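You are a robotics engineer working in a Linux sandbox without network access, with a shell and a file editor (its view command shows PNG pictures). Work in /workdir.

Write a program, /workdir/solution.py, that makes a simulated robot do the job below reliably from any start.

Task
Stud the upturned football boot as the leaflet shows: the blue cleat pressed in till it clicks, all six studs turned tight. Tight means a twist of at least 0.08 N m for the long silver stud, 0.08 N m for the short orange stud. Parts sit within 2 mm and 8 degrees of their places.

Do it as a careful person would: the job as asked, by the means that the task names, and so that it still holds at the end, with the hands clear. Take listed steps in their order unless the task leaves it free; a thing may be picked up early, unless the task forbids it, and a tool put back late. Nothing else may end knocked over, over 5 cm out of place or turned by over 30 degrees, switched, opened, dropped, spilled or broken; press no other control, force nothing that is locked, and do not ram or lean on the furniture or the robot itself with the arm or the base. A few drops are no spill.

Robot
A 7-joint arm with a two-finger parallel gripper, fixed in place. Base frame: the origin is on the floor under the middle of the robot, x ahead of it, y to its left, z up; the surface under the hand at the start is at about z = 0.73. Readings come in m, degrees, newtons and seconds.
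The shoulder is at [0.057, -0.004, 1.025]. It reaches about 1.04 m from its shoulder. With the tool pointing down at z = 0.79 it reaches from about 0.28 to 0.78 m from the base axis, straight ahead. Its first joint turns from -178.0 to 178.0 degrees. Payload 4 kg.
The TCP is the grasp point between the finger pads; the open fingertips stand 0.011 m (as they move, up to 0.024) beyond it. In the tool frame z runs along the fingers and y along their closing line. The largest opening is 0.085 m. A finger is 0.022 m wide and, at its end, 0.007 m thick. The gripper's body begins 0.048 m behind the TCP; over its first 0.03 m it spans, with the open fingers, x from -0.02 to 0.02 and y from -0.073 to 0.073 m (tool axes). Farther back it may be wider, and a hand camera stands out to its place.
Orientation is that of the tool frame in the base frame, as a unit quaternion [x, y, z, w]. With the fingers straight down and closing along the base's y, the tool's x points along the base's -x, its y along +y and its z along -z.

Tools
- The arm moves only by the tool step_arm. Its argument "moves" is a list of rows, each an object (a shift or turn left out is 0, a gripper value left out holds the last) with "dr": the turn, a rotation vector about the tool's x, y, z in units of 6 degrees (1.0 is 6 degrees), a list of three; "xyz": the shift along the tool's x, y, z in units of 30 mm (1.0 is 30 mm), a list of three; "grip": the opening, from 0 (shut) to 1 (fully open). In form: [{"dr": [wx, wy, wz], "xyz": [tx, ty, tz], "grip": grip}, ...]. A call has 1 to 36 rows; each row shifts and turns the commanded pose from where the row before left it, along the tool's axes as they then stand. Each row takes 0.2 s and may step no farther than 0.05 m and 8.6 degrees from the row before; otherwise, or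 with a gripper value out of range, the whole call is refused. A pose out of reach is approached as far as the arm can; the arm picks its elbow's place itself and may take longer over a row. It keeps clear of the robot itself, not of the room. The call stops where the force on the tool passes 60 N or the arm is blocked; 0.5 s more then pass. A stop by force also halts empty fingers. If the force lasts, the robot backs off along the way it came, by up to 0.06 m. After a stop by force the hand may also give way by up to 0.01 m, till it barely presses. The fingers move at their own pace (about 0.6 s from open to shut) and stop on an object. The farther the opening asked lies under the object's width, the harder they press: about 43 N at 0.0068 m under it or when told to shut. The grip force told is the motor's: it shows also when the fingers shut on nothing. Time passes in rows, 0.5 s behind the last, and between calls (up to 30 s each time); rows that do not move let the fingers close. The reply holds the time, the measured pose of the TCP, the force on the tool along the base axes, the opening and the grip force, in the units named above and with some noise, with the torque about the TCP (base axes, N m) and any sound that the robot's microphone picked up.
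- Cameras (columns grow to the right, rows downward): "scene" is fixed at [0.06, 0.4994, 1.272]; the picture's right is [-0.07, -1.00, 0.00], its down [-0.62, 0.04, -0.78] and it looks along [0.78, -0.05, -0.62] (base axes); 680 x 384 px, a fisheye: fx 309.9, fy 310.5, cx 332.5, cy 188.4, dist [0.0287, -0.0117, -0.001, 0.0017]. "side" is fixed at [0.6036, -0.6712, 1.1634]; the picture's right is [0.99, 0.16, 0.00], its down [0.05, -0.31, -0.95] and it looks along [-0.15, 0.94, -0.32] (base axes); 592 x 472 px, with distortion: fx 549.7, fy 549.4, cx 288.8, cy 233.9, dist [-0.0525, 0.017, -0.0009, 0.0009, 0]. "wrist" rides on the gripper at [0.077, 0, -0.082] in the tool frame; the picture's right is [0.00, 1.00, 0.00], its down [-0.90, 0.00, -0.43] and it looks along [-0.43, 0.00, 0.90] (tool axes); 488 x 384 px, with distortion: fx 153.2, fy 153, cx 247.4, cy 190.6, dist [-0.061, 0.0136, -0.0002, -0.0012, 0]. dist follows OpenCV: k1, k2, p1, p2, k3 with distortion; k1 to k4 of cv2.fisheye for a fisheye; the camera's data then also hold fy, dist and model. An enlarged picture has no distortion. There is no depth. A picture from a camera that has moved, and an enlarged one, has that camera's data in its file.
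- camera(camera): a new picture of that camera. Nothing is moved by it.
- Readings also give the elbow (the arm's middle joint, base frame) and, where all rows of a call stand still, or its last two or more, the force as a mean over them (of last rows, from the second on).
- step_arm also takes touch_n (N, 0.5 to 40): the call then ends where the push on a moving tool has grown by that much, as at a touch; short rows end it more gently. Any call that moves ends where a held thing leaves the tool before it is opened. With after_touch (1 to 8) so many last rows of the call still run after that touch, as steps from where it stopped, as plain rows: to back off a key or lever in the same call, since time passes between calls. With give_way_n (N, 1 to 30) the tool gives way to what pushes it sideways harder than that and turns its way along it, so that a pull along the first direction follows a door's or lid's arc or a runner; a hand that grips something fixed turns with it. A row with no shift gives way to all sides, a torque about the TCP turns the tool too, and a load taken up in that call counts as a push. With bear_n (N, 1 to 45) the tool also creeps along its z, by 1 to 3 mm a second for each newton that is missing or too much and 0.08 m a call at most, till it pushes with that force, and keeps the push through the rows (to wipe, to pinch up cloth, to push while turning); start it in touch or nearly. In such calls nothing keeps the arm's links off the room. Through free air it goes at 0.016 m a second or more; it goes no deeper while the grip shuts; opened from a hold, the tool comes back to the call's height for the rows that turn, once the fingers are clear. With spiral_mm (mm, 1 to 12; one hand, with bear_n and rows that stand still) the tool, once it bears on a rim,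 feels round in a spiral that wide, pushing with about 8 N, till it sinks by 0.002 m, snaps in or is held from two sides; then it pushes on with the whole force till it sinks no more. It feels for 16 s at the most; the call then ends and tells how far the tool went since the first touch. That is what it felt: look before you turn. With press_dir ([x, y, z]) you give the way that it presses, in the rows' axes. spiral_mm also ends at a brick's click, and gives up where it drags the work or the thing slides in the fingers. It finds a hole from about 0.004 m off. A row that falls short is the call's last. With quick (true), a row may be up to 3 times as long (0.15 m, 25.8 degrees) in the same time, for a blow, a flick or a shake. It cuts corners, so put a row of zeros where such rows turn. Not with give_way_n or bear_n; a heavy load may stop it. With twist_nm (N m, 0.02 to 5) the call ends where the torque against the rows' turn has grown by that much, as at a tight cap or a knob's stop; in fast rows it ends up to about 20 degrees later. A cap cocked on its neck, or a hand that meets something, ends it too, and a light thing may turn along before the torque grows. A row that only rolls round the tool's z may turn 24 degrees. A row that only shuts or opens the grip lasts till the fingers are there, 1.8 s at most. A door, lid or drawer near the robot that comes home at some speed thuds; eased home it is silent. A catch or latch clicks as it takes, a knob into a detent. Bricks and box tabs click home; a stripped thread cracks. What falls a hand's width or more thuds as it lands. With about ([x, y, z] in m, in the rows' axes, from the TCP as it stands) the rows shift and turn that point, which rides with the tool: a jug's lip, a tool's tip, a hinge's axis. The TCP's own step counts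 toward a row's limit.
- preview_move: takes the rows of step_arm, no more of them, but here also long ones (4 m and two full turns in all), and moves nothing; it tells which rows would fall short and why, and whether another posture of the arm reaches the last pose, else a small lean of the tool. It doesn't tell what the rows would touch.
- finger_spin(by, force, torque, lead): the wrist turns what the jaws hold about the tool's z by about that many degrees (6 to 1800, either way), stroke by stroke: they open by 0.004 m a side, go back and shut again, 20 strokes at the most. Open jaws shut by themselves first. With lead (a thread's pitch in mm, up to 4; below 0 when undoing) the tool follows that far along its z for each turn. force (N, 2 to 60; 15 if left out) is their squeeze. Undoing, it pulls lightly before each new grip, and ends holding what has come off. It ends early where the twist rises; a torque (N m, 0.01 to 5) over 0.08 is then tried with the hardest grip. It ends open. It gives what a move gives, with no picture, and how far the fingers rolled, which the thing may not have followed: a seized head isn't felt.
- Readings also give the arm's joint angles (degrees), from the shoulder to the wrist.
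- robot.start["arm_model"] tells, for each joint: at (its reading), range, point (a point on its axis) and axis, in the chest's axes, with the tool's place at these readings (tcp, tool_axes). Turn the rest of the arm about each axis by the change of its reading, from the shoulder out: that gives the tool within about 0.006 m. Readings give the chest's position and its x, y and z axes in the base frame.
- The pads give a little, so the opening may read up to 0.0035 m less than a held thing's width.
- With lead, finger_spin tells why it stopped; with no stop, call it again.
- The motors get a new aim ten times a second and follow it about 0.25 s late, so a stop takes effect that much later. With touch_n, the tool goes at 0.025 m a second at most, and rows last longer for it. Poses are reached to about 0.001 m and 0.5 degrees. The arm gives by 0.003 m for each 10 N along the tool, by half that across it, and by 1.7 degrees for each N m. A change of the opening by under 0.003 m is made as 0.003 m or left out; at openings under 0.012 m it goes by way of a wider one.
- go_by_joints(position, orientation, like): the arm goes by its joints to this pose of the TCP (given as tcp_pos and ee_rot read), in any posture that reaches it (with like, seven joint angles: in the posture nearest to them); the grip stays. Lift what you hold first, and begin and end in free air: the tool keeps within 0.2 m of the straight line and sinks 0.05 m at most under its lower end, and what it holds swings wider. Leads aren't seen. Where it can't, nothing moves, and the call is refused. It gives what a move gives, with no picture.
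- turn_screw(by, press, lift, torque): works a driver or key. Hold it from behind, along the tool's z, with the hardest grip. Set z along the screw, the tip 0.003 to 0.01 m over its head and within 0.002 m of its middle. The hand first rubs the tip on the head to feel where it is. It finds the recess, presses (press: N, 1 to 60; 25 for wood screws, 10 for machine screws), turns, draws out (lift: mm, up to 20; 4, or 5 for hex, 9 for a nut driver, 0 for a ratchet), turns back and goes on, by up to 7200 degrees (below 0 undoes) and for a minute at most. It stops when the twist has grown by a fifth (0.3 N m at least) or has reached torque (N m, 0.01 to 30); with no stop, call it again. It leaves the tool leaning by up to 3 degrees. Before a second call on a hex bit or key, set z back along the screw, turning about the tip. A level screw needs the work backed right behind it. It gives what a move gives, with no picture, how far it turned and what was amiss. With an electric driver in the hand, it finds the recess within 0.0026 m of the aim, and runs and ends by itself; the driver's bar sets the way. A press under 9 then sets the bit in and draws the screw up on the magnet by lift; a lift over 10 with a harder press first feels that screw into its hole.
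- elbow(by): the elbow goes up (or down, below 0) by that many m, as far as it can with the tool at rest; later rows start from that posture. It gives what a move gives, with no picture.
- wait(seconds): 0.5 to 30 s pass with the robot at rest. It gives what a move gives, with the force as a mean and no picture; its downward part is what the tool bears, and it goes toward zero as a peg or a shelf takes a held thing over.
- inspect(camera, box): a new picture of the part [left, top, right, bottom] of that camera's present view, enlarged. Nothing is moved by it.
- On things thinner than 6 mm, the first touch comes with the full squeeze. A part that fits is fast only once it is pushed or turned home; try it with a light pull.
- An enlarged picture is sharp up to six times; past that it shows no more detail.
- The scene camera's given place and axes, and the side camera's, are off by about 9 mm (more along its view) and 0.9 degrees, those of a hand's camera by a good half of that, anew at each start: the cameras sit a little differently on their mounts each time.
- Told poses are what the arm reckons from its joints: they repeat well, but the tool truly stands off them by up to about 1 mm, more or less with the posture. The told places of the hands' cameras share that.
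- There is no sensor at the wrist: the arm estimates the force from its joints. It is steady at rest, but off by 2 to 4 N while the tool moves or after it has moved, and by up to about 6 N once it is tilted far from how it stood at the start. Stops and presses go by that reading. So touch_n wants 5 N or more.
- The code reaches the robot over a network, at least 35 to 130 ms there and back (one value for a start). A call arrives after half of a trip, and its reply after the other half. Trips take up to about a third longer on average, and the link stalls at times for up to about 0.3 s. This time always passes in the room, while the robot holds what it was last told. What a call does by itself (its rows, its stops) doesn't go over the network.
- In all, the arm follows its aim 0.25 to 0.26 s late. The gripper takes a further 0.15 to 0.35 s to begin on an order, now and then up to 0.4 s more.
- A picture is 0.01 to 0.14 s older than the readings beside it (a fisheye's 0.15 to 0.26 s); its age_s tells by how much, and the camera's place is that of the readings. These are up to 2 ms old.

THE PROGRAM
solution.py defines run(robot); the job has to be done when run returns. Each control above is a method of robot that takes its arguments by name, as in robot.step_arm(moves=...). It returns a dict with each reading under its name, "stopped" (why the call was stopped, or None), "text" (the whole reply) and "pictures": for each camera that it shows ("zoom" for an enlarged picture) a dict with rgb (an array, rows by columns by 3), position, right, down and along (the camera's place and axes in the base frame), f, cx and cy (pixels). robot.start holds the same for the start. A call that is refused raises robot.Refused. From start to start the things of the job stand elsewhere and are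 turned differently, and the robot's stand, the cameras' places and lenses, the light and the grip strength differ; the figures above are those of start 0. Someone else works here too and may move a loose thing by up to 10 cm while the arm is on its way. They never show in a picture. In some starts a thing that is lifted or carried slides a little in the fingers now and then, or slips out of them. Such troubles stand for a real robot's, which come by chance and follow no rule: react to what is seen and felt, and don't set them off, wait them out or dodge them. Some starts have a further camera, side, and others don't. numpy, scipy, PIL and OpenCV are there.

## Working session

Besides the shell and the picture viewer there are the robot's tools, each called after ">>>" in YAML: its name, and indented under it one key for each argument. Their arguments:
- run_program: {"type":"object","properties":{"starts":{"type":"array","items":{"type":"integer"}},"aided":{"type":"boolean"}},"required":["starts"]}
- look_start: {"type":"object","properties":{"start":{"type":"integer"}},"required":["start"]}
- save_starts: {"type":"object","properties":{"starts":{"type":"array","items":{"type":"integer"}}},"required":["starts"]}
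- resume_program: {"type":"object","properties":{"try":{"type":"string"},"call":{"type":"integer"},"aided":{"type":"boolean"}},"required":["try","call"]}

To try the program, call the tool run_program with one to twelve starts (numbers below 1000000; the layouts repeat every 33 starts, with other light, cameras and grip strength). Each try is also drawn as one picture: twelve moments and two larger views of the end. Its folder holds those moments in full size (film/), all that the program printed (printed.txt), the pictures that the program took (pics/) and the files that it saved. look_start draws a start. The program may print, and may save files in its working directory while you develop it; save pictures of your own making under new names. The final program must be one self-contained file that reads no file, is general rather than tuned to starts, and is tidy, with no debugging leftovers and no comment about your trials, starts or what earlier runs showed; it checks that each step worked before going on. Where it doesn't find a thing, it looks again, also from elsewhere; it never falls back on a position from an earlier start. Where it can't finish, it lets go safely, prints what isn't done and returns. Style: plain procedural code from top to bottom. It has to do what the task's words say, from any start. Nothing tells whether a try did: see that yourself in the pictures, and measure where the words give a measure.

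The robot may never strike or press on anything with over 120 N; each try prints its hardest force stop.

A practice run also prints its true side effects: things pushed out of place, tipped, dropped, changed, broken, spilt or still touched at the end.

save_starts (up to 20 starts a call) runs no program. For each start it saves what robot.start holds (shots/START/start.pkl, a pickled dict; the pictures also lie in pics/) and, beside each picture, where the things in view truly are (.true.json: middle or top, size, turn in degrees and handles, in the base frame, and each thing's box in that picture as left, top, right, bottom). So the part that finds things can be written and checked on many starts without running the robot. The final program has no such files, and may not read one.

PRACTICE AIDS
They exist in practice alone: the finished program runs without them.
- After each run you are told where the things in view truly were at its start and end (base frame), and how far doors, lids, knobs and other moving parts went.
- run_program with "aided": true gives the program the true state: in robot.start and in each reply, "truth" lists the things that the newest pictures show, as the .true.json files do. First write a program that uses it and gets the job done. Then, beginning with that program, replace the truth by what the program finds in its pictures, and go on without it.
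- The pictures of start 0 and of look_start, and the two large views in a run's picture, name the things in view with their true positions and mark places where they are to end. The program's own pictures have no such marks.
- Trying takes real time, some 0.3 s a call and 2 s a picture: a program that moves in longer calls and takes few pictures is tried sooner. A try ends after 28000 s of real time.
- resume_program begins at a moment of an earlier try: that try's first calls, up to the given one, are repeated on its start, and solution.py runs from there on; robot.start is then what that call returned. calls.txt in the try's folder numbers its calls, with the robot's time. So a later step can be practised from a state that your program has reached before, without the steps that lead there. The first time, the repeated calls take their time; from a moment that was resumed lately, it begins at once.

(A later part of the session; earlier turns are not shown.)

```bash
cd /workdir && cat src/c_eye.py src/d_fit.py
```

```text
# ---------------------------------------------------------------- pictures

def told_frame(picture):
    axes = np.array([picture["right"], picture["down"], picture["along"]]).T
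    return pose(Rotation.from_matrix(axes).as_matrix(), picture["position"])


def enlarge(pixel, times):
    """An enlarged picture of the hand camera's view round a pixel."""
    size = np.array(S.lens["rgb"].shape[1::-1])
    half = size / times / 2
    pixel = np.clip(pixel, half, size - half)
    picture = S.robot.inspect(camera="wrist", box=np.r_[pixel - half, pixel + half].tolist())["pictures"]["zoom"]
    return SimpleNamespace(rgb=np.asarray(picture["rgb"], np.float32), told=told_frame(picture), f=picture["f"],
                           centre=np.array([picture["cx"], picture["cy"]]) - 0.5, hand=S.hand, width=S.width)


def look(point, times=6):
    """An enlarged picture round a point of the room."""
    lens = S.lens
    matrix = np.array([[lens["f"], 0, lens["cx"]], [0, lens.get("fy", lens["f"]), lens["cy"]], [0, 0, 1]])
    ray = inward(S.hand @ S.mount @ S.mount_error, point)
    pixel = cv2.projectPoints(ray[None], np.zeros(3), np.zeros(3), matrix, np.array(lens.get("dist", np.zeros(5))))[0]
    return enlarge(pixel.ravel(), times)


def eye(view):
    return view.told @ S.mount_error


def project(view, points):
    rays = inward(eye(view), points)
    return rays[..., :2] / np.maximum(rays[..., 2:], 0.01) * view.f * S.focal_error + view.centre


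def on_level(view, pixels, z):
    """Where the rays through pixels meet the level z."""
    flat = (np.asarray(pixels) - view.centre) / (view.f * S.focal_error)
    camera = eye(view)
    rays = np.concatenate([flat, np.ones_like(flat[..., :1])], -1) @ camera[:3, :3].T
    return camera[:3, 3] + rays * (z - camera[2, 3]) / np.minimum(rays[..., 2:], -0.05)


def sample(image, pixels, border=cv2.BORDER_REPLICATE):
    return cv2.remap(image, np.clip(pixels, -9999, 9999).astype(np.float32), None, cv2.INTER_LINEAR, borderMode=border)


def in_picture(view, pixels, rim=3):
    return np.all((pixels > rim) & (pixels < np.array(view.rgb.shape[1::-1]) - 1 - rim), axis=-1)


def viewpoint(point, heading, pitch, distance, above=0):
    """The hand's pose that has a point at a distance from the camera, by an angle above its axis."""
    camera = pose(pointing(heading, pitch)) @ S.mount @ S.mount_error
    return pose(pointing(heading, pitch), point - outward(camera, distance * turn(X, above) @ Z))


# ---------------------------------------------------------------- rack, boot and the camera's mount

def dark_spots(view, middle, reach, radius, pitch):
    """Middles of the round dark holes in a level square round a point, the clearest first."""
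    rim = int(round(1.55 * radius / pitch))
    ticks = np.arange(-int(reach / pitch) - rim, int(reach / pitch) + rim + 1) * pitch
    places = middle + ticks[None, :, None] * X + ticks[:, None, None] * Y
    pixels = project(view, places)
    flat = sample(np.ascontiguousarray(view.rgb[..., 0]), pixels)
    disc = np.clip(np.hypot(*np.mgrid[-rim:rim + 1, -rim:rim + 1]) - radius / pitch + 0.5, 0, 1).astype(np.float32)
    likeness = cv2.matchTemplate(flat, disc, cv2.TM_CCOEFF_NORMED)
    inside, around = (cv2.matchTemplate(flat, mask / mask.sum(), cv2.TM_CCORR) for mask in (1 - disc, disc))
    seen = cv2.erode(in_picture(view, pixels).astype(np.uint8), np.ones_like(disc, np.uint8))[rim:-rim, rim:-rim]
    peaks = ((likeness == cv2.dilate(likeness, np.ones_like(disc, np.uint8))) & (likeness > 0.76)
             & (inside < 0.75 * around) & (around > 30) & (seen > 0))
    spots = []
    for row, column in sorted(np.argwhere(peaks[1:-1, 1:-1]) + 1, key=lambda at: -likeness[tuple(at)]):
        lines = np.array([likeness[row, column - 1:column + 2], likeness[row - 1:row + 2, column]])
        offset = (lines[:, 2] - lines[:, 0]) / (2 * lines @ [-1, 2, -1] + 1e-9)
        spots.append(places[row + rim, column + rim] + np.r_[offset, 0] * pitch)
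    return spots


def hole_near(view, place, radius, reach=0.004):
    spots = dark_spots(view, place, reach, radius, 0.0002)
    return spots[0] if spots else None


def match_holes(spots, pattern):
    """The level frame in which all holes of a pattern fall on spots, or None."""
    spots, best, least = np.reshape(spots, (-1, 3)), None, 0.0035
    span = pattern[-1] - pattern[0]
    scales = np.linalg.norm(spots[:, None] - spots, axis=2) / np.linalg.norm(span)
    for first, last in np.argwhere(np.abs(scales - 1) < 0.07):
        rotation = turn(Z, bearing(spots[last] - spots[first]) - bearing(span))
        holes = spots[first] + scales[first, last] * (pattern - pattern[0]) @ rotation.T
        miss = np.linalg.norm(holes[:, None] - spots, axis=2).min(1)
        if np.sort(miss)[-1] < least:
            best, least = pose(rotation, holes.mean(0) - rotation @ pattern.mean(0)), np.sort(miss)[-1]
    return best


def find_boot():
    """Searches the bench from above, from several places if need be, for the six sockets of the sole."""
    slide(shifted(S.aim, max(0, BENCH_Z + 0.38 - S.aim[2, 3]) * Z), 0.03)
    first = np.clip(bearing(S.hand[:3, 3] - S.arm.shoulder), -30, 30)
    size = np.array(S.lens["rgb"].shape[1::-1])
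    for heading, reach in ((first, 0.36), (0, 0.42), (-45, 0.40), (45, 0.40), (-20, 0.46), (20, 0.46)):
        goal = pose(pointing(heading, 30), S.arm.shoulder * (X + Y) + reach * turn(Z, heading) @ X + (BENCH_Z + 0.38) * Z)
        try:
            swing(goal, posture(goal))
        except S.robot.Refused:
            continue
        spots = []
        for tile in product((0.5, 0.3, 0.7, 0.12, 0.88), (0.3, 0.5, 0.12)):
            view = enlarge(size * tile, 3.5)
            middle = on_level(view, size / 2, BENCH_Z + SOLE_HEIGHT)
            for radius in (SOCKET_RADIUS, 0.004):
                spots += dark_spots(view, middle, 0.3, radius, 0.0008)[:40]
            boot = match_holes(spots, SOCKETS)
            if boot is not None:
                return boot
    return None


def fit_mount(views, reach):
    """Fits the camera's mount and the places of rack and boot to the holes in the pictures.

    Tells how many holes of the rack and of the boot agree with the fit.
    """
    found = []
    for view, (index, (frame, holes, radius)) in product(views, enumerate(
            ((S.rack, RACK_HOLES, RACK_HOLE_RADIUS), (S.boot, SOCKETS, SOCKET_RADIUS)))):
        for hole in holes[in_picture(view, project(view, outward(frame, holes)))]:
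            spot = hole_near(view, outward(frame, hole), radius, reach)
            if spot is not None:
                found.append((view, index, hole, project(view, spot), np.linalg.norm(spot - eye(view)[:3, 3]) / view.f))
    if not found:
        return 0, 0

    def misses(values):
        S.mount_error, S.focal_error = pose(turn(values[3:6], 1), values[:3] * MM), 1 + values[6] / 100
        S.rack, S.boot = frames = [pose(turn(Z, v[3]), v[:3] * MM) for v in (values[7:11], values[11:])]
        seen = [(project(view, outward(frames[index], hole)) - pixel) * scale / MM
                for view, index, hole, pixel, scale in found]
        expected = [(S.rack[2, 3] - BENCH_Z - RACK_HEIGHT) / 0.001,
                    (S.boot[2, 3] - S.rack[2, 3] - SOLE_HEIGHT + RACK_HEIGHT) / 0.005]
        return np.concatenate(seen + [values[:7] / [20, 20, 20, 2, 2, 2, 1], expected])

    start = np.r_[S.mount_error[:3, 3] / MM, turn_between(pose(), S.mount_error), 100 * (S.focal_error - 1),
                  S.rack[:3, 3] / MM, bearing(S.rack[:3, 0]), S.boot[:3, 3] / MM, bearing(S.boot[:3, 0])]
    left = misses(least_squares(misses, start, loss="soft_l1", f_scale=0.5, max_nfev=60).x)
    agree = np.linalg.norm(left[:2 * len(found)].reshape(-1, 2), axis=1) < 1
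    return np.bincount([entry[1] for entry in found], agree, 2)


def find_leaflet():
    """Finds the leaning leaflet by its pale rim; its frame is at the lower corner next to the boot."""
    view = look(outward(S.rack, [-0.23, 0.05, 0.02]), 2)
    paleness = np.log(cv2.GaussianBlur(view.rgb[..., 2], None, 1) + 12)
    along = np.arange(0.01, 0.26, 0.01)[:, None]
    inner, outer = (np.vstack([-along * X + gap * Z, along * Z - gap * X]) for gap in (0.003, -0.003))
    places = outward(S.rack, [-0.2, 0.03, 0.002 - RACK_HEIGHT] + spaced([X, Y], 0.12, 0.003))
    best = 0.3
    for yaw in range(-12, 13):
        rotation = S.rack[:3, :3] @ turn(Z, yaw) @ turn(X, -29)
        pixels = [project(view, places[:, None] + rim @ rotation.T) for rim in (inner, outer)]
        steps = np.tanh((sample(paleness, pixels[0]) - sample(paleness, pixels[1])) / 0.3) * in_picture(view, pixels[1])
        scores = np.sqrt(np.maximum(steps.reshape(len(places), 2, -1).mean(2), 0).prod(1))
        if scores.max() > best:
            best, S.leaflet = scores.max(), pose(rotation, places[scores.argmax()])
    S.boxes = furniture()
    return best


def measure_bench():
    """Finds boot, rack and leaflet, and measures them and the camera's mount from several sides."""
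    S.boot = find_boot()
    expect(S.boot is not None, "the boot was not found")
    S.rack = S.boot @ pose(place=[0, -0.158, RACK_HEIGHT - SOLE_HEIGHT])
    S.boxes, views = furniture(), []
    for x, y, heading, pitch, distance in ((0, 0.07, 90, 25, 0.38), (0, 0.06, 0, 20, 0.37), (-0.02, 0.05, -75, 5, 0.36),
                                           (-0.03, 0, -60, 0, 0.2), (0, 0, 20, 15, 0.19), (0.05, 0, 100, 40, 0.2)):
        aim = outward(S.rack, [x, y, 0])
        if not any(travel(viewpoint(aim, bearing(S.rack[:3, 0]) + heading + other, pitch, distance, 5))
                   for other in (0, 25, -25, -70)):
            continue
        rest()
        if y > 0:
            views += [look(outward(frame, [along, 0, 0]), times) for frame, along, times in (
                (S.rack, -0.09, 5), (S.rack, 0.05, 5), (S.boot, -0.09, 5), (S.boot, 0.06, 4))]
        else:
            views.append(look(aim, 2.6))
        fit_mount(views, 0.016)
        if S.leaflet is None:
            find_leaflet()
    expect(min(fit_mount(views, 0.003)) >= 8, "the holes of the rack and the boot could not be measured")
    S.boxes = furniture()


def set_up(robot):
    start = robot.start
    model = start["arm_model"]
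    vars(S).clear()
    S.robot, S.aim, S.held, S.parts, S.fitted, S.hand_shapes = robot, pose(), None, [], [], {}
    note(start)
    S.lens = start["pictures"]["wrist"]
    S.mount, S.mount_error, S.focal_error = np.linalg.inv(S.hand) @ told_frame(S.lens), pose(), 1.0
    S.arm = SimpleNamespace(
        chest=pose(np.array(start["chest axes"]).T, start["chest position"]), at=np.array(model["at"]),
        points=np.array(model["point"]), axes=unit(np.array(model["axis"])),
        limits=(np.array(model["range"]) + [4, -4]).T,
        hand=pose(np.array(model["tool_axes"]).T, model["tcp"]) @ pose(place=FINGER_END * Z))
    S.arm.shoulder = outward(S.arm.chest, S.arm.points[0] * (X + Y) + S.arm.points[1] * Z)
    S.arm.hand_length = np.linalg.norm(S.arm.hand[:3, 3] - S.arm.points[5])
    S.boxes, S.leaflet, S.setbacks, S.chance = robot_stand(), None, 0, np.random.default_rng(0)


# ---------------------------------------------------------------- the parts' shapes and their poses in a picture

def lathed(profile, corners=20):
    return np.array([turn(Z, 360 * k / corners) @ [r, 0, z] for r, z in profile for k in range(corners)]) * MM


def mirrored(corners):
    return np.array([np.multiply(corner, (x, y, 1)) for corner in corners for x in (-1, 1) for y in (-1, 1)]) * MM


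@lru_cache
def shape(kind):
    """A part as convex solids, with its edges cut into short bits.

    The origin is the middle of the face that seats on the sole; the thread or tang points along -z.
    """
    if kind == CLEAT:
        ball = lathed([(2.5 * np.cos(a), 2.5 * np.sin(a)) for a in np.radians(range(-90, 91, 30))], 12)
        solids = [mirrored([(7.1, 1.8, 0), (7.1, 1.8, -5), (5.9, 1.7, -7)]),
                  (mirrored([(7.9, 3.35, 2.5), (7.9, 3.35, 9.45)])[:, None] + ball).reshape(-1, 3)]
    else:
        solids = [lathed([(2.35, 0), (2.35, -5.4), (1.8, -6)]), lathed([(9.24, 0), (9.24, 8.6)], 6), lathed(DOMES[kind])]
    hulls, bits = [ConvexHull(solid) for solid in solids], []
    for hull in hulls:
        for (face, corner), other in np.ndenumerate(hull.neighbors):
            normals = hull.equations[[face, other], :3]
            if face < other and normals[0] @ normals[1] < 0.9999:
                a, b = hull.points[np.delete(hull.simplices[face], corner)]
                count = int(np.linalg.norm(b - a) / 0.0015) + 1
                bits += [[a + (b - a) * (k + 0.5) / count, (b - a) / count, *normals] for k in range(count)]
    corners = np.vstack([hull.points[hull.vertices] for hull in hulls])
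    return SimpleNamespace(corners=corners, middle=(corners.min(0) + corners.max(0)) / 2, bits=np.array(bits),
                           planes=[np.unique(hull.equations.round(6), axis=0) for hull in hulls])


def middle(part):
    return outward(part.pose, shape(part.kind).middle)


def resting(kind, rotation, place, level):
    """The pose of a part that lies on a level with its middle over a place."""
    origin = place - rotation @ shape(kind).middle
    return pose(rotation, np.r_[origin[:2], level - (shape(kind).corners @ rotation[2]).min()])


def behind(planes, points, camera):
    """Which points a convex solid hides from the camera."""
    height, rate = points @ planes[:, :3].T + planes[:, 3] + 0.0001, (camera - points) @ planes[:, :3].T + 1e-12
    crossing = -height / rate
    return np.where(rate < 0, crossing, 0).max(1, initial=0) < np.where(rate > 0, crossing, 1).min(1, initial=1)


def hidden(boxes, points, camera):
    result = np.zeros(len(points), bool)
    for frame, half in boxes:
        planes = np.c_[np.r_[np.eye(3), -np.eye(3)], -np.r_[half, half]]
        result |= behind(planes, inward(frame, points), inward(frame, camera))
    return result


def fingers(view):
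    y = view.width / 2 / MM + 0.7
    return [block(view.hand, (-11.5, 11.5), ys, (-70, 0.5)) for ys in ((y, y + 15), (-y - 15, -y))]


def visible_edges(view, kind, frame):
    """Middles and spans of the bits of a part's outline and creases that the camera sees."""
    camera = eye(view)[:3, 3]
    points, spans, first, second = shape(kind).bits.transpose(1, 0, 2)
    sight = inward(frame, camera) - points
    facing = [(normals * sight).sum(1) > 0 for normals in (first, second)]
    shown = (facing[0] != facing[1]) | (facing[0] & ((first * second).sum(1) < 0.75))
    points, spans = points[shown], spans[shown]
    shown = ~hidden(fingers(view), outward(frame, points), camera)
    for planes in shape(kind).planes:
        shown &= ~behind(planes, points, inward(frame, camera))
    return outward(frame, points[shown]), spans[shown] @ frame[:3, :3].T


def edge_field(view, near, spread):
    """The picture's edges as doubled directions, faint and strong ones alike, smeared over a spread in m."""
    scale = view.f / np.linalg.norm(near - eye(view)[:3, 3])
    fine = max(0.8, 0.0002 * scale)
    smooth = np.log(cv2.GaussianBlur(view.rgb, None, fine) + 12) * fine * 2.5 / 8
    across, down = cv2.Sobel(smooth, -1, 1, 0), cv2.Sobel(smooth, -1, 0, 1)
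    field = np.dstack([(down ** 2 - across ** 2).sum(2), -2 * (across * down).sum(2)])
    field /= 2 * (cv2.GaussianBlur((across ** 2 + down ** 2).sum(2), None, 3 * fine) + 0.0015)[..., None]
    return cv2.GaussianBlur(field, None, max(0.3, spread * scale))


def agreement(views, fields, kind, frame, shifts):
    """How well a part's edges fall on those in the pictures, for each of some shifts."""
    total, length = 0, 1e-9
    for view, field in zip(views, fields):
        points, spans = visible_edges(view, kind, frame)
        if len(points):
            pixels = project(view, points)
            steps = (project(view, points + spans) - pixels) @ [1, 1j]
            doubled = steps ** 2 / (np.abs(steps) + 1e-9)
            moves = project(view, points + shifts[:, None])
            total = total + (sample(field, moves, cv2.BORDER_CONSTANT) * np.c_[doubled.real, doubled.imag]).sum((1, 2))
            length += np.abs(steps).sum()
    return np.zeros(len(shifts)) + total / length


def spaced(directions, reach, step):
    ticks = np.arange(-int(reach / step), int(reach / step) + 1) * step
    return np.array(list(product(ticks, repeat=len(directions)))) @ np.array(directions)


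def fit_pose(views, kind, guesses, directions, reach, axes):
    """The best pose near any guess, shifted along directions and turned about axes, and its agreement."""
    def best(frame, shifts):
        scores = agreement(views, fields, kind, frame, shifts)
        return shifted(frame, shifts[scores.argmax()]), scores.max()

    def turned(frame, axis, degrees):
        pivot, rotation = outward(frame, shape(kind).middle), turn(axis, degrees)
        return pose(rotation, pivot - rotation @ pivot) @ frame

    fields = [edge_field(view, guesses[0][:3, 3], 0.0005) for view in views]
    shifts = spaced(directions, reach, 0.0007)
    fits = [best(guess, shifts) for guess in guesses]
    for keep, step in ((10, 0.0004), (5, 0.0002), (3, 0.0001)):
        fields = [edge_field(view, guesses[0][:3, 3], step / 2) for view in views]
        shifts = spaced(directions, 2.1 * step, step)
        fits = sorted(fits, key=lambda fit: -fit[1])[:keep]
        for axis in axes:
            fits = [max((best(turned(frame, axis, k * step / 0.00014), shifts) for k in range(-2, 3)),
                        key=lambda fit: fit[1]) for frame, _ in fits]
    return max(fits, key=lambda fit: fit[1])
```

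```bash
cd /workdir && cat src/e_find.py src/f_plan.py
```

```text
# ---------------------------------------------------------------- finding the loose parts

def watch(point, distance):
    """Brings the camera to where it sees a point from about a distance; tells whether it could."""
    goals, boxes = [], obstacles()
    for heading, pitch, farther in product(range(-90, 270, 30), (15, 0, 30, -15, 45, 60), (0, 0.05, 0.1)):
        goal = viewpoint(point, bearing(S.rack[:3, 0]) + heading, pitch, distance + farther, 10)
        goals.append((abs(pitch - 15) + 300 * farther + 0.1 * abs(heading - 70) + 10 * variation(), goal))
    for goal in cheapest(goals):
        if (hand_room(goal, S.width, boxes) > 0.01 and not hidden(S.boxes, point[None], (goal @ S.mount)[:3, 3])[0]
                and travel(goal)):
            rest()
            return True
    return False


def odd_spots(view, centre, least):
    """Places on a level where something of a part's size stands out from its ground, the clearest first."""
    places = centre + spaced([X, Y], 0.2005, MM).reshape(401, 401, 3)
    pixels = project(view, places)
    flat = sample(cv2.GaussianBlur(view.rgb, None, 1), pixels)
    contrast = np.log((flat + 12) / (cv2.medianBlur(flat.astype(np.uint8), 41) + 12.0))
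    oddness = np.minimum(np.hypot((contrast[..., 0] - contrast[..., 2]) / 0.3, contrast.mean(2) / 0.7), 1) ** 2
    oddness = cv2.GaussianBlur(oddness * in_picture(view, pixels), None, 5)
    peaks = (oddness == cv2.dilate(oddness, np.ones((13, 13)))) & (oddness > least) & in_picture(view, pixels, 10)
    return places[peaks][np.argsort(-oddness[peaks])]


def kind_at(view, place):
    red, green, blue = np.log(sample(view.rgb, project(view, place + spaced([X, Y], 0.006, 0.0005))[None])[0].T + 12)
    if np.percentile(blue - red, 70) > 0.5:
        return CLEAT
    return ORANGE if np.percentile(red - green, 70) > 0.37 else SILVER


def identify(view, spot, kind):
    """The part of a kind that a picture shows in the direction of a spot, or None."""
    pixel, guesses = project(view, spot), []
    for frame, half in supports():
        level = frame[2, 3] + half[2]
        place = on_level(view, pixel, level + 0.008)
        if (np.abs(inward(frame, place)[:2]) < half[:2] + 0.003).all() and gaps([place], S.boxes)[0] > 0:
            guesses += [resting(kind, turn(Z, yaw) @ turn(Y, tilt) @ turn(Z, roll), place, level)
                        for tilt, roll, period in RESTS[kind] for yaw in range(0, period, 10)]
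    for hole in rack_holes(kind):
        if np.linalg.norm(on_level(view, pixel, hole[2] + 0.008)[:2] - hole[:2]) < 0.01:
            guesses += [pose(S.rack[:3, :3] @ turn(Z, yaw), hole) for yaw in range(0, 10 if kind == CLEAT else 60, 10)]
    if not guesses:
        return None
    frame, score = fit_pose([view], kind, guesses, [X, Y], 0.008, [Z])
    return SimpleNamespace(kind=kind, pose=frame, score=score) if score > GOOD_FIT else None


def rack_holes(kind):
    return outward(S.rack, [RACK_SLOT] if kind == CLEAT else RACK_HOLES[[4, 3, 5, 2, 1, 0]])


def survey(wanted):
    """Finds the loose parts. Looks harder and farther afield while none of the wanted kind is seen."""
    near = [(0, 0.03, -0.008), (-0.14, 0.03, -0.008), (0.16, 0.03, -0.008)]
    far = [(0.03, 0.158, 0.127), (0.08, 0.115, 0), (0.2, 0.18, -0.008), (-0.145, 0.18, -0.008), (0, 0.24, -0.008),
           (-0.3, -0.04, -0.008), (0.35, -0.02, -0.008), (-0.48, -0.04, -0.008)]
    found = []
    for number, station in enumerate(near + near + far):
        thorough, centre = number >= len(near), outward(S.rack, station)
        if any(part.kind == wanted for part in found) and (thorough or len(found + S.fitted) >= len(JOBS)):
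            break
        if not watch(centre + 0.01 * Z, 0.22 if thorough else 0.27):
            continue
        if number == 0:
            find_leaflet()
        overview = look(centre, 2.3)
        spots = odd_spots(overview, centre, 0.35 if thorough else 0.58)
        screens = S.boxes[3:] + fingers(overview)
        for spot in spots[~hidden(screens, spots + 0.004 * Z, eye(overview)[:3, 3])][:14]:
            if gaps([spot], supports())[0] < 0.015 and is_new(spot, found, 0.013):
                view = look(spot)
                part = identify(view, spot, kind_at(view, spot))
                if part is not None and is_new(middle(part), found, 0.009):
                    found.append(part)
    S.parts = sorted(found, key=lambda part: -part.score)


def is_new(place, found, distance):
    return all(np.linalg.norm(middle(part) - place) > distance for part in found + S.fitted)

# ---------------------------------------------------------------- planning

def variation():
    """A random extra cost that grows with the setbacks, so that a failed choice is not simply repeated."""
    return S.chance.random() * min(max(S.setbacks - 1, 0), 3)


def cheapest(options):
    return [option for _, option in sorted(options, key=lambda pair: pair[0])]


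def backed_off(hand, rise=0.035):
    """The pose from which the fingers come down on either side of a part."""
    way = unit(Z - hand[2, 1] * hand[:3, 1]) - hand[:3, 2]
    return shifted(hand, rise * way / max(way[2], 0.7))


def can_reach(hand, opening, boxes):
    """Whether the hand has room at a pose and on its way there, and the arm can follow."""
    if any(hand_room(backed_off(hand, rise), opening, boxes) < room
           for rise, room in ((0, 0.0007), (0.035, 0.004), (0.008, 0.001), (0.02, 0.001))):
        return False
    joints = posture(backed_off(hand))
    return joints is not None and solve_joints(hand, joints) is not None


def opening_for(part, hand):
    return np.ptp(outward(part.pose, shape(part.kind).corners) @ hand[:3, 1]) + 0.007


def is_upright(part):
    return angle(part.pose[:3, 2], Z) < 10


def top_hold(roll, lean):
    """The hand's pose, in a part's frame, that holds it from above with the fingers just clear of its seat."""
    rotation = pointing(roll, lean)
    return pose(rotation, (min(5, lean / 3) * turn(Z, roll) @ X + (2 + 11 * rotation[2, 0]) * Z) * MM)


def top_grasp(part, work):
    """The hand's pose that takes an upright part by two flat sides, or None."""
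    boxes, options = obstacles(part), []
    for roll in (work.heading, work.heading + 180) if part.kind == CLEAT else range(0, 360, 60):
        hand = part.pose @ top_hold(roll, work.lean)
        options.append((abs(wrapped(heading_of(hand) - bearing(S.boot[:3, 0]) - work.heading)), hand))
    return next((hand for hand in cheapest(options) if can_reach(hand, opening_for(part, hand), boxes)), None)


def rack_place(kind, held, opening, boxes):
    """A free upright pose in the rack that the hand can bring a part to as it holds it, or None."""
    unturned = heading_of(S.rack @ np.linalg.inv(held)) - bearing(S.rack[:3, 0])
    yaws = (0, 180) if kind == CLEAT else np.array([75, 90, 60, 105, 120, 45, 135, 20, 0]) - unturned
    for hole, yaw in product(rack_holes(kind), yaws):
        place = pose(S.rack[:3, :3] @ turn(Z, yaw), hole)
        hand = shifted(place, 0.004 * Z) @ np.linalg.inv(held)
        if (gaps([hole + 0.012 * Z], boxes)[0] > 0.011 and can_reach(hand, opening + 0.004, boxes)
                and can_reach(shifted(hand, 0.022 * Z), opening, boxes)
                and any(can_reach(pose(S.rack[:3, :3] @ pointing(heading), hole + 0.003 * Z), 0.03, boxes)
                        for heading in (0, 180))):
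            return place
    return None


def side_hold(roll, lean, depth):
    """The hand's pose, in a part's frame, that holds it from the side and leaves its thread or tang free."""
    rotation = pointing(roll, lean)
    aside = 11 + (depth * np.cos(np.radians(lean)) - 5) / np.sin(np.radians(lean))
    return pose(rotation, (4.3 * Z + rotation @ [aside, 0, depth]) * MM)


def side_grasp(part, boxes):
    """The hand's pose that takes a lying part so that it can be stood up in the rack, or None."""
    options = []
    for roll, lean, depth in product(range(0, 360, 90 if part.kind == CLEAT else 30), (82, 90, 74, 60, 45), (6, 5, 4, 3)):
        hand = part.pose @ side_hold(roll, lean, depth)
        if hand[2, 2] < -0.7:
            options.append((0.1 * abs(lean - 80) - depth + 5 * abs(hand[2, 1]) + variation(), hand))
    for hand in cheapest(options):
        opening = opening_for(part, hand)
        if can_reach(hand, opening, boxes) and rack_place(
                part.kind, np.linalg.inv(hand) @ part.pose, opening, boxes) is not None:
            return hand
    return None


def loose_grasps(part):
    """All poses of the hand that pinch a part well enough to lay it elsewhere, the surest first."""
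    corners, options = outward(part.pose, shape(part.kind).corners), []
    tilt = angle(part.pose[:3, 2], Z)
    first = bearing(part.pose[:3, 2 if 10 < tilt < 170 else 0])
    for yaw, lean, pitch in product(range(0, 360, 15), (0, -15, 15, -30, 30), (0, -15, 15, -30, 30, 45, 60)):
        rotation = pointing(first + yaw) @ turn(X, lean) @ turn(Y, pitch)
        local = corners @ rotation
        contacts = np.array([local[np.abs(local[:, 1] - side) < 0.0005].mean(0)
                             for side in (local[:, 1].min(), local[:, 1].max())])
        skew = np.linalg.norm((contacts[1] - contacts[0])[[0, 2]]) / np.ptp(local[:, 1])
        points, wanted = hand_shape(opening_for(part, pose(rotation)))
        lowest = (points @ rotation[2] - wanted).min()
        for aside in (0, -0.004, 0.004, -0.0075, 0.0075):
            centre = rotation @ (contacts.mean(0) + aside * X)
            depth = min(0.007, (centre[2] + lowest - corners[:, 2].min() - 0.001) / -rotation[2, 2])
            if depth > 0.0015:
                cost = 12 * skew + abs(lean) / 15 + abs(pitch) / 30 + 200 * abs(aside) - 400 * min(depth, 0.005)
                options.append((cost + variation(), pose(rotation, centre + depth * rotation[:, 2])))
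    return cheapest(options)


def free_spots(part, boxes):
    """A few places on the bench with room round them."""
    places = outward(S.rack, lattice((-130, 220), (0, 90), (-8, -8), 10))
    room = np.minimum(gaps(places, boxes[1:]), 0.04)
    merit = room - 0.03 * np.linalg.norm(places - middle(part), axis=1) - 0.03 * inward(S.rack, places)[:, 1]
    spots = []
    for index in np.argsort(-merit):
        if room[index] > 0.022 and all(np.linalg.norm(places[index] - spot) > 0.05 for spot in spots):
            spots.append(places[index])
    return spots[:5]


def relaying(part):
    """The hand's poses that take a part and lay it down in a handier way, or None.

    Best is a place from which it can be stood up next; else one where it lies on its side; else any with room.
    """
    boxes, level, axis = obstacles(part), S.rack[2, 3] - RACK_HEIGHT, part.pose[:3, 2]
    places = list(product(free_spots(part, boxes), bearing(S.rack[:3, 0]) + np.array([-70, -90, -110, -45, 0, 45, 90, 135, 180])))
    tilt, roll, _ = RESTS[part.kind][0]

    @lru_cache
    def is_handy(index):
        spot, direction = places[index]
        return all(side_grasp(SimpleNamespace(kind=part.kind, pose=resting(
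            part.kind, turn(Z, direction + off) @ turn(Y, tilt) @ turn(Z, roll), spot, level)), boxes) is not None
            for off in (-6, 6))

    grasps = []
    for hand in loose_grasps(part):
        if len(grasps) < 14 and all(np.linalg.norm(turn_between(hand, other)) > 10 for other in grasps) and can_reach(
                hand, opening_for(part, hand), boxes):
            grasps.append(hand)
    options = []
    for (rank, hand), (index, (spot, direction)) in product(enumerate(grasps), enumerate(places)):
        for tipping in (0, -30, 30, -45, 45, 75, 90) if abs(axis[2]) > 0.3 and abs(hand[2, 1]) < 0.1 else (0,):
            tipped = turn(hand[:3, 1], tipping) @ part.pose[:3, :3]
            slope = abs(tipped[2, 2])
            if tipping == 0 or slope < 0.3:
                lying = resting(part.kind, turn(Z, direction - bearing(tipped[:, 2])) @ tipped, spot, level)
                cost = rank + 0.02 * index + 3 * slope + 30 * (slope > 0.3) + variation()
                move = (hand, lying @ np.linalg.inv(part.pose) @ hand)
                options += [(cost, (move, index)), (cost + 8, (move, None))]
    for (hand, put), index in cheapest(options):
        if can_reach(shifted(put, 0.004 * Z), opening_for(part, hand) + 0.008, boxes) and (index is None or is_handy(index)):
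            return hand, put
    return None


def plan_work(kind, target):
    """How the hand is to stand over a place on the sole: its heading, its lean and the stroke it has room for.

    The hand leans where the place is too far away, or the wall too near, for it to stand upright.
    """
    boxes, options = S.boxes[len(supports()):], []
    for lean in (0, 10, 15, 20, 25, 30):
        merits = {}
        for heading in range(0, 360, 10):
            hand = pose(S.boot[:3, :3], target) @ top_hold(heading, lean)
            stretch = np.linalg.norm(outward(backed_off(hand), -S.arm.hand_length * Z) - S.arm.shoulder)
            roll = wrapped(heading_of(hand) - bearing(target - S.arm.shoulder))
            merits[heading] = min(hand_room(hand, 0.025, boxes) / 0.008, (0.72 - stretch) / 0.025, (158 - abs(roll)) / 15, 1)
        for heading, stroke in product(range(0, 360, 90), [0]) if kind == CLEAT else product(merits, (120, 60)):
            merit = min(merits[(heading - rolled) % 360] for rolled in range(0, stroke + 1, 10))
            if merit > 0 and (lean == 0 or stroke < 120):
                options.append((lean - 25 * merit - stroke / 12 + abs(wrapped(heading - stroke / 2)) / 30,
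                                SimpleNamespace(heading=heading, lean=lean, stroke=stroke)))
    for work in cheapest(options):
        if all(posture(pose(S.boot[:3, :3], target) @ top_hold(work.heading - rolled, work.lean)) is not None
               for rolled in (0, work.stroke)):
            return work
    raise RuntimeError(f"there is no room for the hand over the place of the {kind}")
```

```bash
cd /workdir && cat src/g_do.py; cat dev/ed.py dev/off.py dev/sim.py dev/dbg.py dev/s4.py
```

```text
# ---------------------------------------------------------------- handling a part

def pick(part, hand):
    """Takes a part, after a last close look, and lifts it. Tells False if it lies otherwise than was thought."""
    opening, grasp = opening_for(part, hand), np.linalg.inv(part.pose) @ hand
    grip(opening)
    expect(travel(backed_off(hand)), f"there is no way to the {part.kind}")
    rest()
    view = look(middle(part))
    seen = identify(view, middle(part), part.kind)
    expect(seen is not None, f"the {part.kind} is no longer where it was")
    frame, score = fit_pose([view], part.kind, [part.pose], [X, Y], 0.002, [Z])
    if seen.score > score + 0.05:
        part.pose = seen.pose
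        return False
    part.pose, hand = frame, frame @ grasp
    near = backed_off(hand, 0.02)
    settle(near, 0.0007)
    reply = slide(shifted(S.aim, hand[:3, 3] - near[:3, 3]), 0.003, touch_n=10)
    expect(not reply["stopped"] or S.hand[2, 3] < hand[2, 3] + 0.0015, f"the fingers met something above the {part.kind}")
    grip(0)
    expect(S.width > 0.007, f"the fingers missed the {part.kind}")
    S.parts = [other for other in S.parts if other is not part]
    S.held = SimpleNamespace(kind=part.kind, pose=np.linalg.inv(S.hand) @ part.pose)
    slide(backed_off(hand), 0.006)
    expect(S.width > 0.007, f"the {part.kind} slipped out of the fingers")
    return True


def measure_held():
    """Measures how the part sits in the fingers, which hold it by two flat sides."""
    kind, before = S.held.kind, S.held.pose
    rest()
    expect(S.width > 0.007, f"the {kind} slipped out of the fingers")
    sides = [before[:3, :3] @ turn(Z, roll) @ Y for roll in range(0, 360, 90 if kind == CLEAT else 30)]
    corners = shape(kind).corners @ before[:3, :3].T
    side = min(sides, key=lambda side: angle(side, Y) + 50 * abs(np.ptp(corners @ side) - S.width) / MM)
    square = pose(turn(unit(np.cross(side, Y)), angle(side, Y)) @ before[:3, :3], before[:3, 3] * (X + Z))
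    view = look(outward(S.hand, middle(S.held)))
    x, y, z = view.hand[:3, :3].T
    frame, score = fit_pose([view], kind, [view.hand @ square], [x, y], 0, [y][:0] or [0 * y])
    guesses = [view.hand @ pose(turn(Y, tilt) @ square[:3, :3], square[:3, 3]) for tilt in range(-42, 43, 6)]
    slid = fit_pose([view], kind, guesses, [x, z], 0.01, [y])[0]
    slid, better = fit_pose([view], kind, [slid], [x, y, z], 0.001, [y])
    if better > score + 0.06:
        frame, score = slid, better
    expect(score > GOOD_FIT, f"the {kind} sits askew in the fingers")
    S.held.pose = np.linalg.inv(view.hand) @ frame
    return score, better


def holding_at(place, height=0.0):
    """The hand's pose that has the held part by a height over a place."""
    return shifted(place, height * Z) @ np.linalg.inv(S.held.pose)


def held_height(place):
    return (S.hand @ S.held.pose)[2, 3] - place[2, 3]


def let_go():
    grip(S.width + 0.009)
    S.held = None
    slide(backed_off(S.hand), 0.005)


def lay_down(put):
    expect(travel(backed_off(put)), "there is no way to the free place")
    slide(backed_off(put, 0.007), 0.005, touch_n=10)
    slide(backed_off(put, -0.001), 0.001, touch_n=6)
    expect(S.width > 0.007, f"the {S.held.kind} slipped out of the fingers")
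    part = SimpleNamespace(kind=S.held.kind, pose=S.hand @ S.held.pose)
    let_go()
    find_again(part)


def find_again(part):
    """Looks how a part lies that the hand has just left."""
    rest()
    seen = identify(look(middle(part)), middle(part), part.kind)
    expect(seen is not None, f"the {part.kind} did not stay where it was put")
    S.parts.insert(0, seen)


def bear_down(force, **options):
    down = (-S.hand[2, :3]).tolist()
    reply = note(S.robot.step_arm(moves=[{}] * 3, bear_n=force, press_dir=down, **options))
    S.aim = S.hand
    return reply


def come_over(place):
    """Carries the held part to just over a place and measures its seat in the fingers there."""
    expect(travel(holding_at(place, 0.026)), "there is no way to the place")
    measure_held()


def touch_down(place, reach):
    """Lowers the held part's end, which is reach below its seat, on a place; tells how high it stays."""
    settle(holding_at(place, reach + 0.0025))
    slide(shifted(S.aim, -0.0065 * Z), 0.001)
    expect(S.width > 0.007, f"the {S.held.kind} slipped out of the fingers")
    return held_height(place)


def feel_in(place):
    """Sets the held part's thread or tang well into a plain hole."""
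    reach = -shape(S.held.kind).corners[:, 2].min()
    for _ in range(3):
        if touch_down(place, reach) > reach - 0.0025:
            bear_down(8, spiral_mm=4)
        if held_height(place) < reach - 0.0025:
            slide(shifted(S.aim, -max(held_height(place), 0) * Z), 0.001, touch_n=7)
            return
        slide(holding_at(place, reach + 0.008), 0.004)
        measure_held()
    raise RuntimeError(f"the {S.held.kind} did not go into its hole")


def stand_in_rack():
    rest()
    measure_held()
    place = rack_place(S.held.kind, S.held.pose, S.width + 0.005, obstacles())
    expect(place is not None, f"the {S.held.kind} cannot be stood up as it sits in the fingers")
    come_over(place)
    expect(hand_room(holding_at(place, 0.004), S.width, obstacles()) > -0.001, f"the {S.held.kind} has slid in the fingers")
    feel_in(place)
    part = SimpleNamespace(kind=S.held.kind, pose=place)
    let_go()
    find_again(part)


def fetch(kind):
    """Gets a part of a kind into the fingers, upright and from above."""
    for _ in range(12):
        parts = [part for part in S.parts if part.kind == kind]
        expect(parts, f"no loose {kind} was found")
        part, hand, put = next_move(parts)
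        if not pick(part, hand):
            continue
        if put is not None:
            lay_down(put)
        elif is_upright(part):
            return
        else:
            stand_in_rack()
    raise RuntimeError(f"no {kind} could be stood up")


def next_move(parts, work):
    """The part to take next, the hand's pose for that, and the one to lay it down with if it is only to be moved."""
    for part in sorted(parts, key=lambda part: not is_upright(part)):
        hand = top_grasp(part, work) if is_upright(part) else side_grasp(part, obstacles(part))
        if hand is not None:
            return part, hand, None
    kind, held = parts[0].kind, np.linalg.inv(side_hold(90, 90, 4))
    others = cheapest([(np.linalg.norm(middle(part) - middle(parts[0])), part) for part in S.parts if part.kind != kind])
    in_the_way = [part for part in others if rack_place(kind, held, 0.028, S.boxes + [box_round(part)]) is None]
    for part in in_the_way + parts + others:
        move = relaying(part)
        if move is not None:
            return (part, *move)
    raise RuntimeError(f"the hand cannot get at a {kind}")


# ---------------------------------------------------------------- fitting

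def press_cleat(slot):
    """Sets the held cleat into its slot and presses it home."""
    places = [pose(S.boot[:3, :3] @ turn(Z, yaw), slot) for yaw in (0, 180)]
    place = min(places, key=lambda place: np.linalg.norm(turn_between(S.hand, holding_at(place))))
    come_over(place)
    feel_in(place)
    for force in (15, 30, 45):
        bear_down(force)
        P("cleat", force, held_height(place) / MM)
    slide(shifted(S.aim, 0.001 * Z))
    let_go()
    return place


def start_in_socket(place):
    """Sets the held stud's thread into the mouth of a socket: there it stands lower than on the sole beside it."""
    reach = 0.006
    inwards = unit((S.boot[:3, 3] - place[:3, 3]) @ S.boot[:3, 1] * S.boot[:3, 1])
    on_sole = touch_down(shifted(place, 0.008 * inwards + 0.0015 * Z), reach) + 0.0015
    for radius, count in ((0, 1), (0.0012, 6), (0.0024, 10)):
        for step in range(count):
            slide(shifted(S.aim, 0.0065 * Z))
            height = touch_down(shifted(place, radius * turn(Z, 360 * step / count) @ X + (on_sole - reach) * Z), reach)
            if height < reach - 0.001:
                return on_sole - reach
    raise RuntimeError(f"the {S.held.kind} did not find its socket")


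def screw_stud(socket):
    """Sets the held stud into a socket and turns it tight."""
    heading, stroke = spin_range(socket)
    place = pose(turn(Z, heading - heading_of(np.linalg.inv(S.held.pose))), socket)
    come_over(place)
    seen = hole_near(look(socket), socket, SOCKET_RADIUS)
    if seen is not None:
        place[:3, 3] = seen
    place[2, 3] += start_in_socket(place)
    S.held = None
    for turned in range(0, 3600, stroke):
        reply = note(S.robot.finger_spin(by=stroke, lead=THREAD_PITCH / MM, torque=TWIST))
        S.aim = S.hand
        if reply["stopped"]:
            break
        height = max(0.0025, 0.0065 - THREAD_PITCH * turned / 180)
        slide(pose(pointing(heading_of(S.hand) + stroke), np.r_[S.hand[:2, 3], place[2, 3] + height]))
    slide(backed_off(S.hand), 0.008)
    return place


# ---------------------------------------------------------------- the job

def recover():
    """Gets the hand clear after a setback, and lays down what it still holds."""
    rest()
    boxes = obstacles()
    ways = [backed_off(S.hand, 0.03), shifted(S.hand, 0.03 * Z), shifted(S.hand, -0.03 * S.hand[:3, 2])]
    slide(max(ways, key=lambda way: hand_room(way, S.width, boxes)), 0.006)
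    if S.held is not None and S.width > 0.007:
        part = SimpleNamespace(kind=S.held.kind, pose=S.hand @ S.held.pose)
        for spot, heading in product(free_spots(part, boxes), (-70, -100, -45, 0, 45)):
            put = pose(S.rack[:3, :3] @ pointing(heading), spot - 0.005 * Z)
            if can_reach(put, 0.035, boxes) and travel(backed_off(put)):
                slide(put, 0.0015, touch_n=7)
                let_go()
                break
    S.held = None
    grip(0.03)


def run(robot):
    set_up(robot)
    measure_bench()
    for kind, target in JOBS:
        for S.setbacks in range(ATTEMPTS):
            try:
                if S.setbacks:
                    recover()
                survey(kind)
                fetch(kind)
                place = (press_cleat if kind == CLEAT else screw_stud)(outward(S.boot, target))
                S.fitted.append(SimpleNamespace(kind=kind, pose=place))
                break
            except (RuntimeError, robot.Refused) as trouble:
                print(f"Setback with a {kind}: {trouble}")
        else:
            return
import re,glob
def put(name,text,after=None):
    """replace top-level function name by text (or insert after another)"""
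    for p in sorted(glob.glob('/workdir/src/*.py')):
        s=open(p).read()
        m=re.search(r'^(@lru_cache\n)?def %s\(.*?(?=\n\n\n|\Z)'%(after or name),s,re.S|re.M)
        if m:
            end='\n' if m.end()==len(s) else ''
            new=(m.group(0).rstrip('\n')+'\n\n\n' if after else '')+text.strip('\n')+end
            s=s[:m.start()]+new+s[m.end():] if text.strip() else s[:m.start()]+s[m.end()+3:]
            open(p,'w').write(s); return
    raise SystemExit('no '+name)
def sub(a,b):
    n=0
    for p in sorted(glob.glob('/workdir/src/*.py')):
        s=open(p).read(); n+=s.count(a); open(p,'w').write(s.replace(a,b))
    if n!=1: print('sub count',n,a[:50])
import sys,pickle,json,glob,os
sys.path.insert(0,'/workdir')
for f in sorted(glob.glob('/workdir/src/*.py')): exec(compile(open(f).read(),f,'exec'))
from mont import mont
np.set_printoptions(precision=2,suppress=True,linewidth=200)
def load(run):
    L=pickle.load(open(f'/workdir/runs/{run}/log.pkl','rb'))
    vars(S).clear(); vars(S).update(L['S']); S.hand_shapes={}
    V=[]
    for v in L['views']:
        v=dict(v)
        if isinstance(v['rgb'],bytes): v['rgb']=cv2.imdecode(np.frombuffer(v['rgb'],np.uint8),1)
        v['rgb']=v['rgb'].astype(np.float32); V.append(SimpleNamespace(**v))
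    return V
def bgr(v): return np.ascontiguousarray(np.clip(getattr(v,'rgb',v),0,255).astype(np.uint8)[...,::-1])
def things(s):
    T={}
    for f in glob.glob(f'/workdir/shots/{s}/pics/*.true.json'):
        for t in json.load(open(f))['things']: T[(t['name'],tuple(t['centre']))]=t
    return list(T.values())
def wide(pic,scale=1.0):
    K=np.array([[pic['f'],0,pic['cx']],[0,pic.get('fy',pic['f']),pic['cy']],[0,0,1]])
    K2=K.copy(); K2[1,1]=K2[0,0]; K2[:2]*=scale
    h,w=pic['rgb'].shape[:2]; size=(int(w*scale),int(h*scale)); d=np.array(pic.get('dist',np.zeros(5)),float)
    m=(cv2.fisheye if len(d)==4 else cv2).initUndistortRectifyMap(K,d,np.eye(3),K2,size,cv2.CV_32FC1)
    return SimpleNamespace(rgb=cv2.remap(pic['rgb'],*m,1).astype(np.float32),told=told_frame(pic),f=K2[0,0],centre=K2[:2,2])
def poly(im,v,pts,col=(0,255,0),closed=True,s=1):
    cv2.polylines(im,[np.round(((project(v,pts)+.5)*s-.5)*16).astype(np.int32)],closed,col,1,cv2.LINE_AA,4)
exec(open('/workdir/dev/off.py').read())
import time,collections
RK=pickle.load(open('/workdir/dev/racks.pkl','rb'))
KIND=lambda n: CLEAT if 'cleat' in n else SILVER if 'silver' in n else ORANGE
def swing(goal,j): S.aim=S.hand=goal; S.joints=j; return {'stopped':None}
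def go(goal):
    j=solve_joints(goal,S.joints); expect(j is not None,'IK slide'); S.aim=S.hand=goal; S.joints=j
def rest(): pass
def setup(s,rnd=None):
    st=pickle.load(open(f'/workdir/shots/{s}/start.pkl','rb')); set_up(SimpleNamespace(start=st,Refused=KeyError))
    S.rack=RK[s]; S.boot=S.rack@pose(place=[0,.158,.117]); T=things(s)
    L=[t for t in T if 'leaf' in t['name']]
    F=pose(turn(Z,L[0]['yaw']),np.r_[L[0]['centre'][:2],.73]) if L else S.rack@pose(place=[-.38,.13,-.016])
    S.leaflet=F@pose(turn(X,-29),[.21,-.0965,.002]) if L else RK[100+s]; S.boxes=furniture()
    for t in T:
        if 'stud' in t['name'] or 'cleat' in t['name']:
            k=KIND(t['name']); c=np.array(t['centre']); tilt=t['tilt']; yaw=t['yaw']-(90 if k==CLEAT else 0)
            if rnd is not None:
                while True:
                    c=outward(S.rack,[rnd.uniform(-.21,.21),rnd.uniform(-.05,.1),0]); yaw=rnd.uniform(0,360)
                    tilt,roll,_=RESTS[k][rnd.choice(4,p=[.85,.07,.05,.03])]
                    F=resting(k,turn(Z,yaw)@turn(Y,tilt)@turn(Z,roll),c,.73)
                    if gaps(outward(F,shape(k).corners),S.boxes[1:]).min()>0 and all(np.linalg.norm(middle(p)-c)>.03 for p in S.parts) and np.hypot(*c[:2])<.8: break
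            elif tilt==0: F=pose(turn(Z,yaw),min(rack_holes(k),key=lambda h:np.linalg.norm(h-c)))
            else: F=resting(k,turn(Z,yaw)@turn(Y,90 if abs(tilt-90)<5 else tilt)@turn(Z,RESTS[k][0][1]),c,.73)
            S.parts.append(SimpleNamespace(kind=k,pose=F))
    g=viewpoint(outward(S.rack,[0,.07,0]),bearing(S.rack[:3,0])+90,25,.38,5); swing(g,posture(g)); S.width=.03
def desc(p): return '%s(%d,%d)t%db%d'%(p.kind.split()[1][0],*inward(S.rack,middle(p))[:2]/MM,angle(p.pose[:3,2],Z),wrapped(bearing(p.pose[:3,2])-bearing(S.rack[:3,0])))
def sim(s,rnd=None):
    setup(s,rnd); log=''; t0=time.time()
    try:
      for kind,target in JOBS:
        for st in [(0, 0.03, 0), (-0.14, 0.03, 0), (0.16, 0.03, 0)][:3 if kind==CLEAT else 1]:
            if not watch(outward(S.rack,st),.27): log+='[nowatch %s]'%st[0]
        work=plan_work(kind,outward(S.boot,target))
        for n in range(6):
            parts=[p for p in S.parts if p.kind==kind]; part=parts[0]
            part,hand,put=next_move(parts,work); S.width=opening_for(part,hand); d=desc(part)
            expect(travel(backed_off(hand)),'way to part'); go(hand)
            S.parts=[p for p in S.parts if p is not part]; S.held=SimpleNamespace(kind=part.kind,pose=np.linalg.inv(hand)@part.pose); S.width-=.007
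            go(backed_off(hand))
            if put is not None:
                expect(travel(backed_off(put)),'way to put'); F=put@S.held.pose; log+='L' if part.kind==kind else 'N'
                tilt=angle(F[:3,2],Z)
                if 70<tilt<110: F=resting(part.kind,turn(Z,bearing(F[:3,2]))@turn(Y,90)@turn(Z,RESTS[part.kind][0][1]),outward(F,shape(part.kind).middle),.73)
            elif is_upright(part): break
            else:
                F=rack_place(kind,S.held.pose,S.width+.005,obstacles()); expect(F is not None,'rack place')
                expect(travel(holding_at(F,.026)),'way to rack'); go(holding_at(F,.002)); go(backed_off(S.hand)); log+='S'
            S.parts.insert(0,SimpleNamespace(kind=part.kind,pose=F)); S.held=None
        else: raise RuntimeError('loop')
        sock=outward(S.boot,target)
        place=pose(S.boot[:3,:3]@turn(Z,work.heading-heading_of(np.linalg.inv(S.held.pose))),sock); log+='/%d%s'%(work.lean,'\''*(work.stroke==60))
        expect(travel(holding_at(place,.026)),'way to boot'); go(holding_at(place)); go(backed_off(S.hand)); S.held=None; S.width=.025
        S.fitted.append(SimpleNamespace(kind=kind,pose=place)); log+=' '
    except RuntimeError as e: log+=' FAIL %s %s'%(e,desc(part)+' want '+' '.join(map(desc,parts)))
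    return '%d %s %.0fs'%(s,log,time.time()-t0)
def job(a): return sim(a%33,np.random.default_rng(a) if a>=33 else None)
if __name__=='__main__':
    from multiprocessing import Pool
    cv2.setNumThreads(1)
    for r in Pool(2).imap(job,eval(sys.argv[1])): print(r,flush=True)

import pickle, time
np.set_printoptions(precision=2,suppress=True,linewidth=220)
LOG=[]; T0=time.time(); CLOCK=[0]
def P(*a): print('[%4.0f|%4.0f]'%(time.time()-T0,CLOCK[0]),*a,flush=True)
def wrap(name,after):
    f=globals()[name]
    def g(*a,**k):
        r=f(*a,**k); after(r,*a,**k); return r
    globals()[name]=g
def _enl(v,*a):
    v.id=len(LOG); LOG.append(dict(vars(v),rgb=v.rgb.astype(np.uint8),t=CLOCK[0]))
wrap('enlarge',_enl)
def extra(r):
    return ' | '.join(l for l in r['text'].split('\n') if not l.startswith(('time_s','tcp_pos','ee_rot','wrist_','width','finger_f','joint','elbow','chest','mean force')))
def _note(r,*a):
    CLOCK[0]=r['time_s']
    if extra(r): P('   >',extra(r),'F',r['wrist_force'])
wrap('note',_note)
def dump():
    pickle.dump(dict(views=LOG,S={k:v for k,v in vars(S).items() if k not in('robot','hand_shapes')}),open('log.pkl','wb'))
__name__='x'
exec(open('/workdir/dev/sim.py').read())
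NM='bench rack plate heel fore toe ped mast leaf strap wall tips shoes shelf'.split()+['part']*9
def why(hand,op,boxes):
    pts,w=hand_shape(op)
    for rise,room in ((0, 0.0007), (0.008, 0.001), (0.02, 0.001), (0.035, 0.004)):
        P=outward(backed_off(hand,rise),pts); g=np.array([gaps(P,[b])-w for b in boxes]); i,j=np.unravel_index(g.argmin(),g.shape)
        if g.min()<room: return '%s@%d:%s'%(NM[i],rise/MM,'tip' if pts[j,2]>-.039 else 'cam' if pts[j,0]>.05 else 'link' if abs(pts[j,0])<.021 and pts[j,2]>-.116 else 'body')
    j=posture(backed_off(hand))
    return 'ik' if j is None or solve_joints(hand,j) is None else 'ok'
def hp(h): return (round(wrapped(heading_of(h)-bearing(S.rack[:3,0]))),round(np.degrees(np.arcsin(h[2,0]))),round(np.degrees(np.arcsin(h[2,1]))))
if len(sys.argv)>1:
  for s,u,v in ((18,-149,96),(20,-138,90),(23,-135,88),(32,-155,45),(27,182,166)):
    setup(s); part=min(S.parts,key=lambda p:np.linalg.norm(inward(S.rack,middle(p))[:2]/MM-[u,v])); B=obstacles(part)
    R=[(why(h,opening_for(part,h),B),h) for h in loose_grasps(part)]
    print(s,[desc(p) for p in S.parts],collections.Counter(r for r,_ in R).most_common(12),[hp(h) for r,h in R if r=='ok'][:8],[hp(h) for r,h in R if r=='ik'][:5])
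    print('   spots',(inward(S.rack,free_spots(part,B))[:,:2]/MM).round().tolist())
  for s in (5,8,12,21):
    setup(s); part=[p for p in S.parts if p.kind==CLEAT][0]; B=obstacles(part); print(s,[desc(p) for p in S.parts])
    for sp in free_spots(part,B):
        print('  ',(inward(S.rack,sp)[:2]/MM).round(),[why(resting(CLEAT,S.rack[:3,:3]@turn(Z,b)@turn(Y,90)@turn(Z,90),sp,.73)@side_hold(270,90,4),.028,B) for b in (-110,-90,-70,-45,0,45,90)])
```

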